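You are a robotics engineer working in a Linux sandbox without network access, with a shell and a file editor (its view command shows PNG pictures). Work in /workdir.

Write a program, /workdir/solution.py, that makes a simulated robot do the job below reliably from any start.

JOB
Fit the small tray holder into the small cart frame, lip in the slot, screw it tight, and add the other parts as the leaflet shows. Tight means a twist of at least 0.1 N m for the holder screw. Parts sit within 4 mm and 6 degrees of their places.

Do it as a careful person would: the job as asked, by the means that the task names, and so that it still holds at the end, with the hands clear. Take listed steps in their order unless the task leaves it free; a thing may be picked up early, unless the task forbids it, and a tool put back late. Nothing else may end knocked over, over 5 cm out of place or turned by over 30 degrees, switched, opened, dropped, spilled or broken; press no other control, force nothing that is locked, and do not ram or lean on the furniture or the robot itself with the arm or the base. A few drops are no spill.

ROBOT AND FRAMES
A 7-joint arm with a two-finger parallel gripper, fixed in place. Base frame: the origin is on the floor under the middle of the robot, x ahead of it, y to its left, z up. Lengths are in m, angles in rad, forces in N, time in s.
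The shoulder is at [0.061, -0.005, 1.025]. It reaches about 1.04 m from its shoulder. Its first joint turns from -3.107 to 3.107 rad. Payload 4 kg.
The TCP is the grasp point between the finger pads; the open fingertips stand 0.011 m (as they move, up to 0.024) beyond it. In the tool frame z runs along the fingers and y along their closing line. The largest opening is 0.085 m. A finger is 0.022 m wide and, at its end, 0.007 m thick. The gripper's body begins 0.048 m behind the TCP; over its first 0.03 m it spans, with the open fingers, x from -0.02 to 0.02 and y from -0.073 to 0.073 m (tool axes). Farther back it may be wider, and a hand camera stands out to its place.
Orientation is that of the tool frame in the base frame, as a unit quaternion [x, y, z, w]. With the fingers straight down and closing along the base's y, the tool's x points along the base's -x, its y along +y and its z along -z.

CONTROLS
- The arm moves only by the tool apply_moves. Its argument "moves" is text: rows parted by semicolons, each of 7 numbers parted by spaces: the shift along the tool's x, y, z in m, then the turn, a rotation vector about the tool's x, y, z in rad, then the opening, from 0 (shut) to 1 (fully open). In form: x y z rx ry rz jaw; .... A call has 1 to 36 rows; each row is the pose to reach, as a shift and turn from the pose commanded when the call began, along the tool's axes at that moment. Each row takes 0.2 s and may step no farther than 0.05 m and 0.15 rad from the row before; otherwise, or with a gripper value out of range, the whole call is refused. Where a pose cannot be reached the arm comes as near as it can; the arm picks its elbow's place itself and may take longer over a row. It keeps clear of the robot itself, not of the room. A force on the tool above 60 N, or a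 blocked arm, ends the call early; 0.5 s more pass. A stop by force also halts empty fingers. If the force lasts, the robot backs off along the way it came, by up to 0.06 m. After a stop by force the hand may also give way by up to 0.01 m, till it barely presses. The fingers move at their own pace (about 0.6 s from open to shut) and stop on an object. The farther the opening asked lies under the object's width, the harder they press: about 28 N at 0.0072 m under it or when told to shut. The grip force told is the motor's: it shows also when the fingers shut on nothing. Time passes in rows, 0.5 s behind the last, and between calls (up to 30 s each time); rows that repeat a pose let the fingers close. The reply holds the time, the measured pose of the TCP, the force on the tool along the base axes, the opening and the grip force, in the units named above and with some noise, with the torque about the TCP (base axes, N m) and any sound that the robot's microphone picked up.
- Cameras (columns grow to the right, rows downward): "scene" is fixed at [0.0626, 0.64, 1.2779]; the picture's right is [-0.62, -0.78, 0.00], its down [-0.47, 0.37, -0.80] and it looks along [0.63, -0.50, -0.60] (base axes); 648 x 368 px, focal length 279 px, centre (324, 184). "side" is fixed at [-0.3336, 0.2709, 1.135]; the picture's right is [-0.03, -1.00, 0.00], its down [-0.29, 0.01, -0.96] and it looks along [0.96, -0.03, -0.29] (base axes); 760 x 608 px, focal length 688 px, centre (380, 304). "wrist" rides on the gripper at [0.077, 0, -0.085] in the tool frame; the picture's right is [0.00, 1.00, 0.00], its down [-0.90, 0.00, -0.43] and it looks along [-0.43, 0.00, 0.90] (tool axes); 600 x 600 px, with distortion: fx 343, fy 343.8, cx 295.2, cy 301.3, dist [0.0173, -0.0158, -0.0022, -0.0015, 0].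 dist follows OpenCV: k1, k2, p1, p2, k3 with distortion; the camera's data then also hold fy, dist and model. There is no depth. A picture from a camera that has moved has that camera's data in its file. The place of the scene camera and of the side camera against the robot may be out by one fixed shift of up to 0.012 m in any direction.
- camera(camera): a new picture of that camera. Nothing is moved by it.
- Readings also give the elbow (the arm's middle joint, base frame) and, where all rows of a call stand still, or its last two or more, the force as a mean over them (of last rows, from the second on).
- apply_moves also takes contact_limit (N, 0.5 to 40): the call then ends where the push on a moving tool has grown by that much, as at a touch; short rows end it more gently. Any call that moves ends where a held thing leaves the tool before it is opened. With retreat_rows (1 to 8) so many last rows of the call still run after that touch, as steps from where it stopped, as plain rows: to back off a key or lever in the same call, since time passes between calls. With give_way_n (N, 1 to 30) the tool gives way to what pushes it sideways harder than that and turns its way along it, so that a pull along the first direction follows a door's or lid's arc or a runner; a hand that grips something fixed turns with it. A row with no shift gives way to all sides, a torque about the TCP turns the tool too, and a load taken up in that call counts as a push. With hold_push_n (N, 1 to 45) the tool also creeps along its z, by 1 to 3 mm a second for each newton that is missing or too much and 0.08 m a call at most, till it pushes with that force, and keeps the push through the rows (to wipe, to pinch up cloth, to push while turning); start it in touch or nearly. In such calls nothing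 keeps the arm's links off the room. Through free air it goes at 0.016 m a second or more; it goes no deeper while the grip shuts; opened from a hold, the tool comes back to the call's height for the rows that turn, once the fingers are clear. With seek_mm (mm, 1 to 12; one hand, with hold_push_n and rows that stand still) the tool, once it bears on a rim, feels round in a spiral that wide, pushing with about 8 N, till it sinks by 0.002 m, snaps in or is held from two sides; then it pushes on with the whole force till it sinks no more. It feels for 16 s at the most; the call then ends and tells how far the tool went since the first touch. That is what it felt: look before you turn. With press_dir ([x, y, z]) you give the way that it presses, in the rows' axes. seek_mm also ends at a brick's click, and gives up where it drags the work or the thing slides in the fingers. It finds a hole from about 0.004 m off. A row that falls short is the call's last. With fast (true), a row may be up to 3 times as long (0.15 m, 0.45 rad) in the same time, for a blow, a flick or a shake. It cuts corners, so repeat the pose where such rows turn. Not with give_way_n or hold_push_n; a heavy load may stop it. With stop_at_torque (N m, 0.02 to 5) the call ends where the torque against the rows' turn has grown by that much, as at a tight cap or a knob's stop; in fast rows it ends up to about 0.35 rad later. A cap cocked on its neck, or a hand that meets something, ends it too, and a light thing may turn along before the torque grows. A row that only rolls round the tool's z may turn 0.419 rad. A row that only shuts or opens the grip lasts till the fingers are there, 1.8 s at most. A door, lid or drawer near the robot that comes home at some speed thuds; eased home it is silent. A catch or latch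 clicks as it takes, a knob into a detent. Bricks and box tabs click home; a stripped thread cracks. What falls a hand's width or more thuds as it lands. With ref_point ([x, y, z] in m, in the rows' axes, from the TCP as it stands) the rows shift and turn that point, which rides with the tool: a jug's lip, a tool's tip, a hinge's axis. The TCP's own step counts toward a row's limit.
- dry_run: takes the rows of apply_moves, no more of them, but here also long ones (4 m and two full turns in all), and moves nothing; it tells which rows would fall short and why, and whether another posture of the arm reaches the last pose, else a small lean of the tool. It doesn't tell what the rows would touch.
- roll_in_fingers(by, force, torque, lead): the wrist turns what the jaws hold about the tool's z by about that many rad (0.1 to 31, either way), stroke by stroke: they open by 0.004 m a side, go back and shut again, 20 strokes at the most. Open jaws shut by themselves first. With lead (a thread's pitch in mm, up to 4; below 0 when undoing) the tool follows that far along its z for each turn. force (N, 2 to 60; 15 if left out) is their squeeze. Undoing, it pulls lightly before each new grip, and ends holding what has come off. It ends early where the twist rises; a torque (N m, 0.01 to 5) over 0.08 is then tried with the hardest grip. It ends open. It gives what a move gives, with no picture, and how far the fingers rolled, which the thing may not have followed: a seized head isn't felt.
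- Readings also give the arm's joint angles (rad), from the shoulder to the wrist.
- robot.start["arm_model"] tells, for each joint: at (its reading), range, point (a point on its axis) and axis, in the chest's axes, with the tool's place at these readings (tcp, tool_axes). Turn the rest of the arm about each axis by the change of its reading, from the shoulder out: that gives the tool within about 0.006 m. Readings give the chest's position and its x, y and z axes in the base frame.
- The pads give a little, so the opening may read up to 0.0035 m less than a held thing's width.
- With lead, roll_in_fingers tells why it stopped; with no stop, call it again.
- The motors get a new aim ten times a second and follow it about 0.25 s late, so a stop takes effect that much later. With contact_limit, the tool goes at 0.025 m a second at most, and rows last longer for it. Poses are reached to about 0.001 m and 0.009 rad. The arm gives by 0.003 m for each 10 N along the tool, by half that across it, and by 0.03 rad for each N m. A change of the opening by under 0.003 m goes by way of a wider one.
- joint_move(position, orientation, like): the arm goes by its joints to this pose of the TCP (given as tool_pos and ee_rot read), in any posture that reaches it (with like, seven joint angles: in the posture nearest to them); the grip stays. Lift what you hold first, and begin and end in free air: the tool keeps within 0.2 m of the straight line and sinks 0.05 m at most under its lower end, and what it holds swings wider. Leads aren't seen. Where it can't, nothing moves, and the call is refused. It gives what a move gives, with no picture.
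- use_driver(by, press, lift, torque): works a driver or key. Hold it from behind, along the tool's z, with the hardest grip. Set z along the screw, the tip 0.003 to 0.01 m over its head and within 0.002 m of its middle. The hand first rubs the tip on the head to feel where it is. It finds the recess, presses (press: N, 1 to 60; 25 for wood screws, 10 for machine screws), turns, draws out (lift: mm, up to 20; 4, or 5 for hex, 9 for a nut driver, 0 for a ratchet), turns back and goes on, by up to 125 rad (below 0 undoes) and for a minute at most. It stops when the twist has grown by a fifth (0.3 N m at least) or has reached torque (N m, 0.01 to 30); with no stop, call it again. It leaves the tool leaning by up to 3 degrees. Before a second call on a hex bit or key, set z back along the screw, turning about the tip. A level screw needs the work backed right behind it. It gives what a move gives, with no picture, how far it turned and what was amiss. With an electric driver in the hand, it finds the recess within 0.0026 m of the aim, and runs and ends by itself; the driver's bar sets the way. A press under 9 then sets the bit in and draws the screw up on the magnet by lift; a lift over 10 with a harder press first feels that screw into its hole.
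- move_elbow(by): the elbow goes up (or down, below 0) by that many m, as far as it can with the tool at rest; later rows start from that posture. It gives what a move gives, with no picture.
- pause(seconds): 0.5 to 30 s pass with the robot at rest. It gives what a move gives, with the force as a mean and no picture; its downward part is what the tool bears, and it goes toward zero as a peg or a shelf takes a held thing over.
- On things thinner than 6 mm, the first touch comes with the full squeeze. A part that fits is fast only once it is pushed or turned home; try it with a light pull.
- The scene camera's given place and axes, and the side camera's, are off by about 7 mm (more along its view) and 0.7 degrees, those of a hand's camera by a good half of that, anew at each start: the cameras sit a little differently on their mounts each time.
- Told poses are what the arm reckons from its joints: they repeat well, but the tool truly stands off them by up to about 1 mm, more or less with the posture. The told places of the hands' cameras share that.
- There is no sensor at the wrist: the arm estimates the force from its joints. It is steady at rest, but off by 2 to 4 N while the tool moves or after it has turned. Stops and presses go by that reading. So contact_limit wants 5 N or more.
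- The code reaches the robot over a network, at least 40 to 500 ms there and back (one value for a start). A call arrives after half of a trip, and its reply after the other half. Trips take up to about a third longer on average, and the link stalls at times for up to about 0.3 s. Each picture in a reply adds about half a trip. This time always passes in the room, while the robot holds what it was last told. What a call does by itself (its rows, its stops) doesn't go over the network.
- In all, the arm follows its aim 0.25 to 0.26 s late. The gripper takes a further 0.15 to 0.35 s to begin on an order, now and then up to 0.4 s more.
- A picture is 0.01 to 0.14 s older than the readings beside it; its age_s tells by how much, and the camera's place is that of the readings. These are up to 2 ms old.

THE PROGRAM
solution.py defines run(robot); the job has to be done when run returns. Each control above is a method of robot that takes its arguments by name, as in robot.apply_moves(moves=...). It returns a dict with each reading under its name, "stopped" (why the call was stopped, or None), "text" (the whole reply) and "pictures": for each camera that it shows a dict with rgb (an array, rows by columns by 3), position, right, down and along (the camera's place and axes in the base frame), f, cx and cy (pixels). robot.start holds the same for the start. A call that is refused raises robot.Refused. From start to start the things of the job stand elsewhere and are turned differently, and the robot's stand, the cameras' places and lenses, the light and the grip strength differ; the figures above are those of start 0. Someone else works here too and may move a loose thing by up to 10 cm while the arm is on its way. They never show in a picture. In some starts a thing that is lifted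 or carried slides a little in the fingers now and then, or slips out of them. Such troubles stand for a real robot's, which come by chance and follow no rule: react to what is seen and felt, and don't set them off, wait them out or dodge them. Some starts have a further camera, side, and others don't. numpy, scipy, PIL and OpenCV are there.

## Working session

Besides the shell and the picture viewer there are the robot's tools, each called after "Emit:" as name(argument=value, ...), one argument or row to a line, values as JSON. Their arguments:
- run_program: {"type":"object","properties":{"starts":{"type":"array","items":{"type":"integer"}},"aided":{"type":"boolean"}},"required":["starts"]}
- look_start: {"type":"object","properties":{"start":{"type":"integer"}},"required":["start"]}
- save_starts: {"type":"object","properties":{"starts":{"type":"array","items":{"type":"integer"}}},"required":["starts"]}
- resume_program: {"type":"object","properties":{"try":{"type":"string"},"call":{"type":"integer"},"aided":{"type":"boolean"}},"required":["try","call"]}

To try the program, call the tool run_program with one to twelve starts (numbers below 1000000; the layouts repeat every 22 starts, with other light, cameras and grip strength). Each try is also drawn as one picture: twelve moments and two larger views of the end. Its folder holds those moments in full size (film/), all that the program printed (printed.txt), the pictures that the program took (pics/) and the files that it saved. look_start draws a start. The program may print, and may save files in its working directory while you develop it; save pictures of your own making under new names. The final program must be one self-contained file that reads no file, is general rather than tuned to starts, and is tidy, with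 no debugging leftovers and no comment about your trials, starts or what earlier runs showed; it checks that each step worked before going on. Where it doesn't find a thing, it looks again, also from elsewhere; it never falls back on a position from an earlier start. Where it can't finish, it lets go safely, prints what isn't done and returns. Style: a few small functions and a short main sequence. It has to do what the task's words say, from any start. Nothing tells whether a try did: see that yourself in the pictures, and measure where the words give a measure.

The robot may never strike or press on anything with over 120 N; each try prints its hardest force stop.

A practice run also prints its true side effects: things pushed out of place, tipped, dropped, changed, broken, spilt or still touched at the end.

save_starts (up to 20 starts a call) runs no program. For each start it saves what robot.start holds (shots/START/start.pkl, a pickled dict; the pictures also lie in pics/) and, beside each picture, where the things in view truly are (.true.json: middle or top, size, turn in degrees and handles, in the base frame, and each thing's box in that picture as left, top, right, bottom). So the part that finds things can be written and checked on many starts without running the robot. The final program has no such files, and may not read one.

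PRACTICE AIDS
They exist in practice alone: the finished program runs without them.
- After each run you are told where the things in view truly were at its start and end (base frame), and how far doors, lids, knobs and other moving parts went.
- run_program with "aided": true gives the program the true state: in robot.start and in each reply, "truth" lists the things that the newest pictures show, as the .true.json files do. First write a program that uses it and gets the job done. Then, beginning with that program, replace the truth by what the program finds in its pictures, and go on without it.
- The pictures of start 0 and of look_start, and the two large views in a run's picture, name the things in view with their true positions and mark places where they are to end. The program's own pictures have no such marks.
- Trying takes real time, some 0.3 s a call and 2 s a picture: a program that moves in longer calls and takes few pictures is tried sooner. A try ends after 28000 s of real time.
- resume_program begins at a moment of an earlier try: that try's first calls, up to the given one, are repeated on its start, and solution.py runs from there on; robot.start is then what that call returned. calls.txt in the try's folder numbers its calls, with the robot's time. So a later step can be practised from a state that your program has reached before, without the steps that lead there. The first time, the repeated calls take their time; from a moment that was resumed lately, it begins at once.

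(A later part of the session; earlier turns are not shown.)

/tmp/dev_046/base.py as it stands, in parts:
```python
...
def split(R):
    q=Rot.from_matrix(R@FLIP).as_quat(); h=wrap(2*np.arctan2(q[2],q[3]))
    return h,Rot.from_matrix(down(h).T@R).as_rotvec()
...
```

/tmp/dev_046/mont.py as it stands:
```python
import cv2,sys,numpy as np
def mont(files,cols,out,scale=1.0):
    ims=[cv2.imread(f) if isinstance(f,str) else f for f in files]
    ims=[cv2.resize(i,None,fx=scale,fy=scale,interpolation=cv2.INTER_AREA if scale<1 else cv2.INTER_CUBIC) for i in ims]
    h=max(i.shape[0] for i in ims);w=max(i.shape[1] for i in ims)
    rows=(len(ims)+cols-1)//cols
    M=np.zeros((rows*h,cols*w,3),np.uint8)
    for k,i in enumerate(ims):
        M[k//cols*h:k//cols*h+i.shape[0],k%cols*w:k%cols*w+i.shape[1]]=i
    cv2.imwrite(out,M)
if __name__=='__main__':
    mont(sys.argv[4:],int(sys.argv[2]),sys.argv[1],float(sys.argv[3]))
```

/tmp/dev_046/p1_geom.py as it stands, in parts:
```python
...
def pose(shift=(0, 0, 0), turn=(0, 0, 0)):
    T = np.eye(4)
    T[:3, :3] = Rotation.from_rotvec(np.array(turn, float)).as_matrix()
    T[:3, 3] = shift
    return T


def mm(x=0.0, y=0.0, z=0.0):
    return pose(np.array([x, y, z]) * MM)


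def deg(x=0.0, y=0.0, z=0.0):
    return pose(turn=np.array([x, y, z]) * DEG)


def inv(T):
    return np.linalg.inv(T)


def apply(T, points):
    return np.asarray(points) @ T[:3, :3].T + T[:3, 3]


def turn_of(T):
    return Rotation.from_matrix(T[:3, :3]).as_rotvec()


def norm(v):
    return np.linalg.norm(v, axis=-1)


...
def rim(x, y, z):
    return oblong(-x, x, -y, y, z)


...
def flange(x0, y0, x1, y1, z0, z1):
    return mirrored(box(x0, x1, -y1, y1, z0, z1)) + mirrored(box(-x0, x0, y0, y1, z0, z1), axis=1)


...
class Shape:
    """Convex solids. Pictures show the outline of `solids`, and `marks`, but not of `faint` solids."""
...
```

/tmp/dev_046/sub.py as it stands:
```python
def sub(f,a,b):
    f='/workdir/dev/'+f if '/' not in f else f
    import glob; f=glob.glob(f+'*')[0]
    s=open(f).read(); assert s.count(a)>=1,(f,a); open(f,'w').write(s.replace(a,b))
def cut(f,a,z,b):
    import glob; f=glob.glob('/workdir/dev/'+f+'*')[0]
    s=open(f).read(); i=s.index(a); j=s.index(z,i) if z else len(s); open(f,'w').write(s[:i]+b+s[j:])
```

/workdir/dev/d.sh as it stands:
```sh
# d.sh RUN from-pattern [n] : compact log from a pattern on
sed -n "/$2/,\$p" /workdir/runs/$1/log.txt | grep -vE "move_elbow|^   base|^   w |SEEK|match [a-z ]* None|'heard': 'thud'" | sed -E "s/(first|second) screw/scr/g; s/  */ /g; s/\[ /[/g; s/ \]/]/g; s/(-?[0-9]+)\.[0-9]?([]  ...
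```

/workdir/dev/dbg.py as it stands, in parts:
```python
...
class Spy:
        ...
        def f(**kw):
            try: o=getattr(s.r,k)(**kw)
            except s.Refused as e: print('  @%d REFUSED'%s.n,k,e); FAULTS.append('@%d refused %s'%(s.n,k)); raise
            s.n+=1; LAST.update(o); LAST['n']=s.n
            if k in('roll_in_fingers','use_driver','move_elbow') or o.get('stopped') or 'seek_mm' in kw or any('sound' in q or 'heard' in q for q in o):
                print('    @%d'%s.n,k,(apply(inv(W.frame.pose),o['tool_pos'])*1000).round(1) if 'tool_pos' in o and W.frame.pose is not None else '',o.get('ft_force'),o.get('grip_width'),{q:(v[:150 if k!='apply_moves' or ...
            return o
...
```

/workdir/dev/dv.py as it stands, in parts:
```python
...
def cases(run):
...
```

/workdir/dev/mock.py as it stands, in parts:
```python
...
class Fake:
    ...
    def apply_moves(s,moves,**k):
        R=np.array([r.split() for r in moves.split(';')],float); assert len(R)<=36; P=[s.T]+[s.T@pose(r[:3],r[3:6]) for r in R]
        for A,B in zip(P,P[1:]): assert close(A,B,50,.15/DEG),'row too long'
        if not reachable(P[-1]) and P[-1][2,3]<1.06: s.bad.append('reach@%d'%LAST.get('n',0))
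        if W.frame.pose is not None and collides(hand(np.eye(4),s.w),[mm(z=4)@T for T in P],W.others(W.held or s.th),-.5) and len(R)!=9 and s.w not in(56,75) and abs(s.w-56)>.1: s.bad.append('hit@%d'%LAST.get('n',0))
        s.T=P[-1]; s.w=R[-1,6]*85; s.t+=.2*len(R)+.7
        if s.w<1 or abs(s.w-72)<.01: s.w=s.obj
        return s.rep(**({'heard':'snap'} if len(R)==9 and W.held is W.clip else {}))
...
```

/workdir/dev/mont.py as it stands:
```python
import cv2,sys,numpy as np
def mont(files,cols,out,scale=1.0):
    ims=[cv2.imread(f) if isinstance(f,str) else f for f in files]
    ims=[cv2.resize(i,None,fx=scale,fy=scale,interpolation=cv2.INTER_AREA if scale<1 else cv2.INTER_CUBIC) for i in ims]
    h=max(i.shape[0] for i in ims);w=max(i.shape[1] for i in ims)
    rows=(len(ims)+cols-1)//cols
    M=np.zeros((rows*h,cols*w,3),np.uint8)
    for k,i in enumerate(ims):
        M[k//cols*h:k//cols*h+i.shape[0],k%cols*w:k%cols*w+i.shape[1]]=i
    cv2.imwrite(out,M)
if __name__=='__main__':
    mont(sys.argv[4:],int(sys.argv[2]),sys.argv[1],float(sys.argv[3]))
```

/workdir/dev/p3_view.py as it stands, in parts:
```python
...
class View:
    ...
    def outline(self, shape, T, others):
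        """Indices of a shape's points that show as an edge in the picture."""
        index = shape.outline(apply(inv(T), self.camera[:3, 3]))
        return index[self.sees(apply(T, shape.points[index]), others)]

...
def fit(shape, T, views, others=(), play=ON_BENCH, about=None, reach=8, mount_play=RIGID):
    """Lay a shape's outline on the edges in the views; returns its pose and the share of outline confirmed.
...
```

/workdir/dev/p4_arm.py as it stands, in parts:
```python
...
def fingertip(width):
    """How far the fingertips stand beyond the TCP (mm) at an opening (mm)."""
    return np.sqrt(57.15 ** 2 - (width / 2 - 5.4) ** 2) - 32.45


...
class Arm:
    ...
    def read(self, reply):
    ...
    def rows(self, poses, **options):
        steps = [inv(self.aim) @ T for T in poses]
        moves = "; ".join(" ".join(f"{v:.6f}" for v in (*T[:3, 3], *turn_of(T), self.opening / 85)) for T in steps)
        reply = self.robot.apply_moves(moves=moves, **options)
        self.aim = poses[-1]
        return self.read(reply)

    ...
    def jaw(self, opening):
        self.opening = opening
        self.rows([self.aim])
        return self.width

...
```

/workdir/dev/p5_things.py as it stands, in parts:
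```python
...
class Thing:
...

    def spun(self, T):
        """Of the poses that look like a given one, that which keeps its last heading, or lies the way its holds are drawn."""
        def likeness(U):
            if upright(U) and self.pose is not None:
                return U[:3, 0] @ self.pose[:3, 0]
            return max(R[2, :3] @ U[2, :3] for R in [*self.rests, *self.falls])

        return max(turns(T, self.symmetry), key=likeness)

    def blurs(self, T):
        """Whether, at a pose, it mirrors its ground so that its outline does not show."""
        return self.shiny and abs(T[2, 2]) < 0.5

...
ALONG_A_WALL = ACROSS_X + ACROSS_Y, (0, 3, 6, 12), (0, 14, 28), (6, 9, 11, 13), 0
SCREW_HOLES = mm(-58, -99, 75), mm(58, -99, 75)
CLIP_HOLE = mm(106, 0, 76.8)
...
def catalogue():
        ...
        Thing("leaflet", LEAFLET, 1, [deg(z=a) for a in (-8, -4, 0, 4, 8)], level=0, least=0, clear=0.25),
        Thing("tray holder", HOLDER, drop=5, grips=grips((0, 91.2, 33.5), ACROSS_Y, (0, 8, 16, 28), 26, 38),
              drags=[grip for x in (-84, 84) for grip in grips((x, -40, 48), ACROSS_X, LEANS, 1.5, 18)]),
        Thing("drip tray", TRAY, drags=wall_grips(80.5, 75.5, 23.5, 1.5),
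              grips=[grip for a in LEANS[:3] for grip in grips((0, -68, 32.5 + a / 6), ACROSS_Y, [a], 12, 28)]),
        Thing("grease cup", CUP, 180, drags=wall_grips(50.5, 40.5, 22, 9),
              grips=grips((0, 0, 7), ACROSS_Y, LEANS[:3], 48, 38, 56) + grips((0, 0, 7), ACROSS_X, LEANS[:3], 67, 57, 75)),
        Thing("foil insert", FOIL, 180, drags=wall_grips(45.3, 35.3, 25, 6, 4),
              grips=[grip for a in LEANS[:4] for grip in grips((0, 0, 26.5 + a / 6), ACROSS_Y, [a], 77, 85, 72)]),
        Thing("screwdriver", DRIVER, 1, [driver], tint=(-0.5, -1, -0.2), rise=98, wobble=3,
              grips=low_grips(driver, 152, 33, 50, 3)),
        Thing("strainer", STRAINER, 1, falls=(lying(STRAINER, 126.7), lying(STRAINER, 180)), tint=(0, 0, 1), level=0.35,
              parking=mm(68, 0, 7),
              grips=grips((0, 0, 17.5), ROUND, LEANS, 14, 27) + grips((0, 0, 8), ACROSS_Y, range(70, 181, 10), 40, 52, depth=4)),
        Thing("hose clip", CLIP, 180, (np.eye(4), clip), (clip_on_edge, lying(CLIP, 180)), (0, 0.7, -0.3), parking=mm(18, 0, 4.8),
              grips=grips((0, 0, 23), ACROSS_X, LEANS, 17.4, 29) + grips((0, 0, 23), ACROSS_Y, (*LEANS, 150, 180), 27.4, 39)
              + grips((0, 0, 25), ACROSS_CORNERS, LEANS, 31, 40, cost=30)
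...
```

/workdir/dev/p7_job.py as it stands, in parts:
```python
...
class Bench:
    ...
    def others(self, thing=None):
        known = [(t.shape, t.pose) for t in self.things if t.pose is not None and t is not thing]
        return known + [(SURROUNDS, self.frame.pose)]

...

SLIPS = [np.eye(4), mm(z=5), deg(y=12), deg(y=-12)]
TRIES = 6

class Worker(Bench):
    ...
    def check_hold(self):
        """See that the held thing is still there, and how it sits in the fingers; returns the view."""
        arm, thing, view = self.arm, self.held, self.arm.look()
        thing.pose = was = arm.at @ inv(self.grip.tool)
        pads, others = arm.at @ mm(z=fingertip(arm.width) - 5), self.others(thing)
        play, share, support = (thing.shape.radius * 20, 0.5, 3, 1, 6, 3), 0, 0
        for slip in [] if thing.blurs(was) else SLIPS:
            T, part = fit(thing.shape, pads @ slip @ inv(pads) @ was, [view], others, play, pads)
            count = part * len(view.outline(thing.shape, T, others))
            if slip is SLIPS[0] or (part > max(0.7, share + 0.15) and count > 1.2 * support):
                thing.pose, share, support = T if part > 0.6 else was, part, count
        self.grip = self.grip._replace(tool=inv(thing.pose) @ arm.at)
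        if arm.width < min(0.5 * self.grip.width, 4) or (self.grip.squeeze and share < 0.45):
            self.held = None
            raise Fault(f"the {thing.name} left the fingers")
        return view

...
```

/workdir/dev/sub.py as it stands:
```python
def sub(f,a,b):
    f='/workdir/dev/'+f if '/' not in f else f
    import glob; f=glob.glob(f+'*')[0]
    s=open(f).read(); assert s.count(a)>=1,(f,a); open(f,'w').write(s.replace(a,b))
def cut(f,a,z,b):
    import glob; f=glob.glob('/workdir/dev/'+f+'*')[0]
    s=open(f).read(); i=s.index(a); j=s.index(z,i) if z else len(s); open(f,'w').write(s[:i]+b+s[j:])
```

View /tmp/m.png

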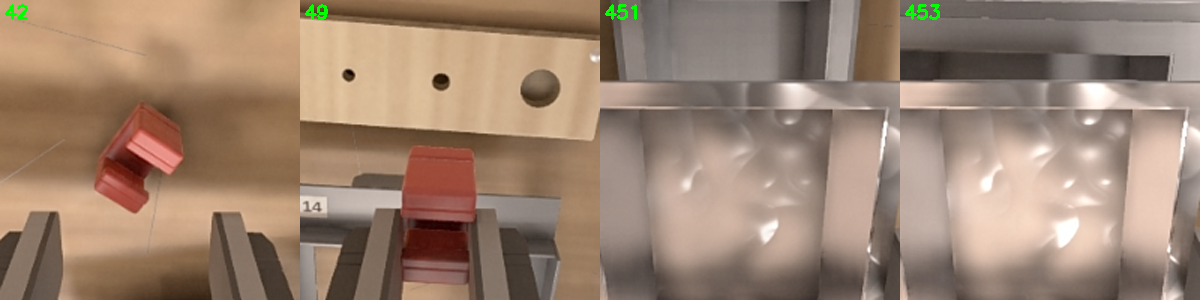

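```bash
cd /workdir; cat > /tmp/t.py <<'E'
exec(open('/workdir/dev/dv.py').read())
S={d:Shape(marks=[rim(48.5,38.5-d/2,33),rim(42.7,32.7-d/2,33)],faint=flange(42.7,32.7-d/2,48.5,38.5-d/2,32,33)) for d in range(-1,9)}
for r in ['049_start%d'%s for s in (47,48,50,51,54,56)]+['046_start9','046_start8','046_start12']:
    o=[]
    for c in cases(r):
        t=[t for t in c.truth or [] if 'foil' in t['name']]
        if 'foil' not in c.name or not t: continue
        T=pose(t[0]['centre']-apply(c.T,[0,0,.016]))@c.T; v=c.view()
        if c.kind=='confirm' and c.T[2,3]<.741: T=c.T
        R={d:fit(s,T,[v],c.others,(3,3,0,0,3*(c.kind=='hold'),3),pose(apply(T,[0,0,.03]),turn_of(c.at)),reach=16)[1] for d,s in S.items()}
        m=max(R.values()); o.append('%s %.1f(%.2f)'%(c.kind[0],np.mean([d for d in R if R[d]>m-.03]),m))
    print(r,*o)
E
python /tmp/t.py
```

```text
049_start47 c 0.0(0.97) h 3.5(0.93) h 2.5(0.94) c 1.0(0.97)
049_start48 c 3.5(0.12) c 0.0(0.99) h 4.0(0.98) h 4.5(0.97) c 3.5(0.92)
049_start50 c 0.0(0.97) h 3.5(0.97) h 3.0(0.99) c 2.0(0.96)
049_start51 c -0.5(0.93) h 3.0(0.97) h 2.0(0.89) c 2.0(0.96)
049_start54 c 0.0(0.97) h 4.0(0.97) h 3.5(0.97) c 2.5(0.96)
049_start56 c 0.0(0.97) h 3.5(0.99) h 3.0(1.00) c 2.0(0.93)
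046_start9 c 0.0(1.00) h 3.0(0.99) h 3.5(0.97) c 2.5(0.97)
046_start8 c -0.5(0.96) h 3.0(0.96) h 3.5(0.94) c 2.0(0.89)
046_start12 c 0.0(0.97) h 3.5(0.98) h 4.0(0.96) h 3.0(0.99) c 3.0(0.95)
```

```bash
cd /workdir; cat > /tmp/e.py <<'E'
exec(open('/workdir/dev/sub.py').read())
sub('p5',"[a], 77, 85, 72)","[a], 77, 85, 75.3)")
sub('/workdir/dev/mock.py',"abs(s.w-72)<.01","abs(s.w-75.3)<.01")
sub('p4','''        self.rows([self.aim])
        return self.width''','''        if self.rows([self.aim]):
            self.rows([self.aim] * 4)
        return self.width''')
cut('p7',"        thing.pose = was = arm.at","        self.grip = self.grip._replace(tool=inv(thing.pose)","""        thing.pose, share = thing.in_hand(arm.at @ inv(self.grip.tool), arm.at @ mm(z=fingertip(arm.width) - 5), view, self.others(thing))
""")
sub('p7',"SLIPS = [np.eye(4), mm(z=5), deg(y=12), deg(y=-12)]\n","")
sub('p5','''    def spun(self, T):''','''    def in_hand(self, was, pads, view, others):
        """Its pose between the pads, where it may have slid or swivelled, and the share of its outline that the view confirms."""
        play, best, share, support = (max(0.8, self.shape.radius * 20), 0.5, 3, 1, 6, 3), was, 0, 0
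        for slip in [] if self.blurs(was) else SLIPS:
            T, part = fit(self.shape, pads @ slip @ inv(pads) @ was, [view], others, play, pads, 8 if slip is SLIPS[0] else 16)
            count = part * len(view.outline(self.shape, T, others))
            if slip is SLIPS[0] or (part > max(0.65, share + 0.12) and count > 1.15 * support):
                best, share, support = T if part > 0.6 else was, part, count
        return best, share

    def spun(self, T):''')
sub('p5','''SCREW_HOLES =''','''SLIPS = [np.eye(4), mm(z=5), mm(x=4.5), mm(x=-4.5), *(deg(y=a) for a in (7, -7, 14, -14, 22, -22))]
SCREW_HOLES =''')
E
python /tmp/e.py; cat > dev/hv.py <<'E'
exec(open('/workdir/dev/dv.py').read())
import collections
E=collections.defaultdict(list)
for r in sorted(glob.glob('/workdir/runs/'+sys.argv[1]))[int(sys.argv[2])::2]:
    r=r.split('/')[-1]
    for c in cases(r):
        if c.kind!='hold' or c.width<3: continue
        key={'first screw':'r screw','second screw':'r screw','screwdriver':'driver'}.get(c.name,c.name)
        L=[t for t in c.truth or [] if key in t['name'] and norm(t['centre']-apply(c.T,c.shape.middle))<.03]
        if not L: continue
        T,s=c.thing.in_hand(c.T,c.at@mm(z=fingertip(c.width)-5),c.view(),c.others); d=(L[0]['centre']-apply(T,c.shape.middle))*1000@c.at[:3,:3]
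        if key=='driver': d=d@c.at[:3,:3].T@T[:3,:3]; d[:2]*=1-4.3/norm(d[:2])
        E[key].append(norm(d[:2]))
        if norm(d[:2])>2.2 or s<.6: print(r[-2:],c.n,key,'%.2f'%s,d.round(1),end='; ')
print({k:(len(v),round(float(np.mean(v)),1)) for k,v in E.items()})
E
export OMP_NUM_THREADS=1 OPENBLAS_NUM_THREADS=1; time (python dev/hv.py '049*' 0 > /tmp/o1 & python dev/hv.py '049*' 1 > /tmp/o2; wait); cat /tmp/o1 /tmp/o2
```

```text
48 49 hose clip 0.70 [-0.4  4.3  1.7]; 48 51 hose clip 0.51 [ 5.3  1.3 -0.1]; 48 59 hose clip 0.38 [ 5.4  0.7 -0.3]; 48 68 hose clip 0.48 [ 5.9  0.4 -0.8]; 48 74 hose clip 0.36 [ 5.9  0.6 -1.3]; 48 78 hose clip 0.66 [-0.1  4.1  2.8]; 48 80 hose clip 0.32 [ 5.8  0.4 -0.1]; 48 88 hose clip 0.36 [ 5.7  0.7 -0.7]; 48 96 hose clip 0.39 [ 5.6  0.4 -1.1]; 48 122 hose clip 0.88 [ 2.5 -0.1 -2. ]; 48 451 foil insert 0.86 [ 2.9 -0.2 -4.1]; 48 453 foil insert 0.84 [ 3.3 -0.2 -4.6]; 52 50 r screw 0.97 [ 2.2  0.7 -2.1]; 52 52 r screw 0.96 [ 3.   1.1 -2.2]; 52 87 r screw 0.00 [0.9 0.4 0.3]; 52 89 r screw 0.00 [ 1.   1.3 -0.2]; {'strainer': (8, 1.3), 'r screw': (24, 1.3), 'tray holder': (8, 0.8), 'driver': (56, 0.5), 'grease cup': (10, 0.7), 'hose clip': (13, 4.2), 'foil insert': (4, 2.3), 'drip tray': (2, 0.9)}
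45 79 r screw 0.90 [ 1.6  2.  -0.3]; 47 75 hose clip 0.94 [ 2.5 -0.3 -2.8]; 47 102 hose clip 0.93 [ 2.8 -0.1 -2.3]; 49 110 r screw 0.00 [0.2 1.2 1. ]; 49 112 r screw 0.00 [ 0.5  0.7 -0. ]; 51 295 driver 1.00 [-4.4  0.7 -0.4]; 51 297 driver 1.00 [-4.7  0.4 -0.5]; 56 333 foil insert 0.89 [ 2.2 -0.6 -2.7]; 56 335 foil insert 0.94 [ 3.2 -0.4 -2.6]; {'hose clip': (18, 1.4), 'r screw': (34, 0.9), 'tray holder': (10, 0.6), 'driver': (69, 0.9), 'grease cup': (12, 0.9), 'foil insert': (8, 1.6), 'drip tray': (8, 0.9), 'strainer': (10, 0.9)}
real	0m57.900s
user	1m37.614s
sys	0m1.060s
```

```bash
cd /workdir; echo == 48; grep -B4 "FAULT a pose" runs/049_start48/log.txt | grep -v elbow | sed -E "s/  */ /g" | cut -c1-200; echo == 55; sh dev/d.sh 049_start55 "== put the screwdriver back" 34 150; echo == 45; grep -B3 -A3 "@264 FAULT" runs/049_start45/log.txt | sed -E "s/  */ /g"| cut -c1-150; echo == 47;  grep -B7 -A2 "@84 FAULT" runs/049_start47/log.txt | sed -E "s/  */ /g"| cut -c1-150
```

```text
== 48
 @266 hold screwdriver w33.6 ['0.95', '0.96', '0.87', '0.75'] [ 0.5 -0.3 0.1 -0.1 -0. 0.2] TRUE d[-3.2 2. -0.2] t87
 base 0.91 [ 0.3 -0. ]
 release at [106.3 -0.2 -0.1] y-30 t0.3
 @272 confirm screwdriver 0.93 moved [-5.4 -0.4 0.2 -0.1 3.3 6.2] [101.1 2.3 0.2] y-24 t3.3 TRUE d[-1.9 0.9 -0.1] t85
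--
 @318 confirm screwdriver 0.88 moved [ 0.2 0.1 -0. -0. 1.2 -0.6] [106.8 -0.5 -0. ] y-31 t1.2 TRUE d[-3.4 2.9 -0.1] t85
== put the screwdriver back @319 t=1108 cpu=88
 @319 pick screwdriver [106.8 -0.5 -0. ] y-31 t1.2 roll/lean [ 87. 0. -54.] w 33
 @325 confirm screwdriver 0.98 moved [-5.1 -1.2 0. -0.5 2. -2.9] [101.9 1.1 0.1] y-34 t3.3 TRUE d[-1.9 2.5 -0.1] t85
== 55
== put the screwdriver back @262 t=996 cpu=42
 @262 pick screwdriver [106 1 -0] y-59 t1 [46 -2 -27] w 33
 @265 confirm screwdriver 0.85 [106 -0 -0] y-63 t1 TRUE d[-2 4 -0] t87
 @275 hold screwdriver w31 [0.41, 0.38, 0.19, 0.88] [33 0 4 0 -10 0] TRUE d[-0 0 7] t15
 @275 FAULT the screwdriver cannot be put there as it is held 
 @276 hold screwdriver w31 [0.93, 0.88, 0.73, 0.71] [-2 0 2 -0 -0 0] TRUE d[0 2 5] t15
 @281 hold screwdriver w31 [0.85, 0.84, 0.65, 0.70] [-2 -0 -1 -0 1 -1] TRUE d[-1 4 1] t87
 @281 over [106 -0 -0] y-63 t1 [42 -1 -17]
 @283 hold screwdriver w31 [0.88, 0.87, 0.51, 0.68] [-1 0 -1 -0 0 0] TRUE d[-2 4 1] t88
 @285 apply_moves [97 9 248] [-1.5, -0.3, 1] 0.0316 {stopped: force
 @286 apply_moves [97 9 248] [-0.6, 0.5, -0] 0.0316 {stopped: force
 @288 hold screwdriver w31 [0.89, 0.84, 0.54, 0.71] [-0 -0 -0 -0 0 -0] TRUE d[-1 4 2] t89
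 @290 apply_moves [96 10 248] [-0.6, -1.1, -0] 0.0316 {stopped: force
 @291 apply_moves [96 10 248] [-0.1, -0.5, 1] 0.0316 {stopped: force
 @293 hold screwdriver w31 [0.84, 0.84, 0.50, 0.75] [0 0 0 0 0 -0] TRUE d[-2 4 2] t89
 @295 apply_moves [97 10 248] [-0.9, 0.5, 0] 0.0316 {stopped: force
 @296 apply_moves [96 10 248] [0.4, 0.1, 0] 0.0316 {stopped: force
 @296 FAULT the screwdriver does not go down into its place 
 @297 apply_moves [96 10 248] [-0.2, -0.7, 1] 0.0316 {stopped: force
 @298 apply_moves [97 10 248] [-0.5, 0.1, -0] 0.0316 {stopped: force
 match screwdriver [199 131 4] y165 t86 0.66/0.44 alt [0 179 4] y-19 t86 0.36/0.44 TRUE d[-0 -4 10] t175
 match screwdriver [199 131 4] y165 t86 0.66/0.44 alt [138 44 85] y-44 t8 0.58/0.30 TRUE d[-0 -4 10] t175
 @307 FAULT the screwdriver cannot be put back 
 match screwdriver [199 125 4] y164 t86 0.73/0.42 alt [-1 175 4] y-19 t86 0.29/0.42 TRUE d[-0 -1 10] t175
 match screwdriver [199 125 4] y164 t86 0.73/0.42 alt [196 121 39] y162 t81 0.97/0.30 TRUE d[-0 -1 10] t175
 @314 FAULT the screwdriver cannot be put back 

 File "solution.py", line 1354, in <lambda>
 ("put the screwdriver back", lambda: w.attempt(w.put_back, w.driver)),
 File "solution.py", line 1293, in attempt
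 self.seek(thing)
 b=before(s,*a,**k) if before else None
 File "solution.py", line 1422, in _stop
 if len(FAULTS)>=MAXF: raise RuntimeError(dev stop)
== 45
 @258 apply_moves [106. -1.2 257.9] [0.5, 1.9, -0.1] 0.032 {'stopped': 'stopped in row 10: the force on the tool changed by as much '}
 release at [106.9 -0.7 0.5] y-60 t0.4
 @263 confirm screwdriver 0.54 moved [-10.9 -7.5 0.1 -1.6 1. -0.6] [93.3 5.2 0.1] y-61 t1.9 TRUE d[ 5.6 0.6 -0.2] t90
 @264 FAULT the screwdriver does not sit as it should 
 match screwdriver None alt [101.1 4.2 0. ] y-49 t0.0 0.40/0.40 
 match screwdriver [108.3 -0.9 -0.1] y-56 t3.3 0.79/0.30 alt [102.6 -21.2 1.6] y-54 t8.1 0.59/0.30 TRUE d[-1.4 3.1 0.1] t90
 @270 SEEK screwdriver [108.3 -0.9 -0.1] y-56 t3.3
== 47
 @75 hold hose clip w32.8 ['0.94', '0.94', '0.94', '0.92'] [-0.2 0.1 -1. 0.9 -1.2 0.6] TRUE d[-0.7 2.5 2.2] t4
 base 0.99 [0.4 0.2]
 @77 apply_moves [-256.5 105.5 62.4] [-0.1, -0.9, -0.7] 0.0328 {'stopped': 'stopped in row 12: the force on the tool changed by as much '}
 @78 apply_moves [-256.5 105.6 62.4] [0.2, -0.3, 0.3] 0.0328 {'stopped': 'stopped in row 5: the force on the tool changed by as much a'}
 @79 apply_moves [-257.5 104.4 53.3] [-0.3, -0.3, 3.1] 0.0181 {'stopped': 'stopped in row 3: it sank and bears again, or is held from t', 'the tool we
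 release at [-256.5 97.8 6.2] y61 t1.5
 @83 confirm hose clip 0.32 moved [-2. 0.6 0. 0. 0. 7.2] [-256.6 100.2 4.8] y60 t0.0 TRUE d[-0.6 0.4 -0. ] t0
 @84 FAULT the hose clip does not sit as it should 
 match hose clip [-257. 100.6 2.5] y-170 t0.2 0.93/0.65 alt [-256.8 100.8 45.6] y10 t1.1 0.79/0.65 TRUE d[-0.2 -0.1 2.3] t0
 match hose clip [-257. 100.6 2.5] y-170 t0.2 0.93/0.65 alt [-256.8 100.8 45.6] y10 t1.1 0.79/0.65 TRUE d[-0.2 -0.1 2.3] t0
```

```bash
cd /workdir; wc -l dev/p*.py; ls runs 2>/dev/null | tail -5; ls
```

```text
  172 dev/p1_geom.py
   39 dev/p2_shapes.py
  291 dev/p3_view.py
  174 dev/p4_arm.py
  194 dev/p5_things.py
  146 dev/p6_plan.py
  378 dev/p7_job.py
   26 dev/p8_main.py
 1420 total
049_start51
049_start52
049_start54
049_start55
049_start56
dev
pics
runs
shots
solution.py
start0
```

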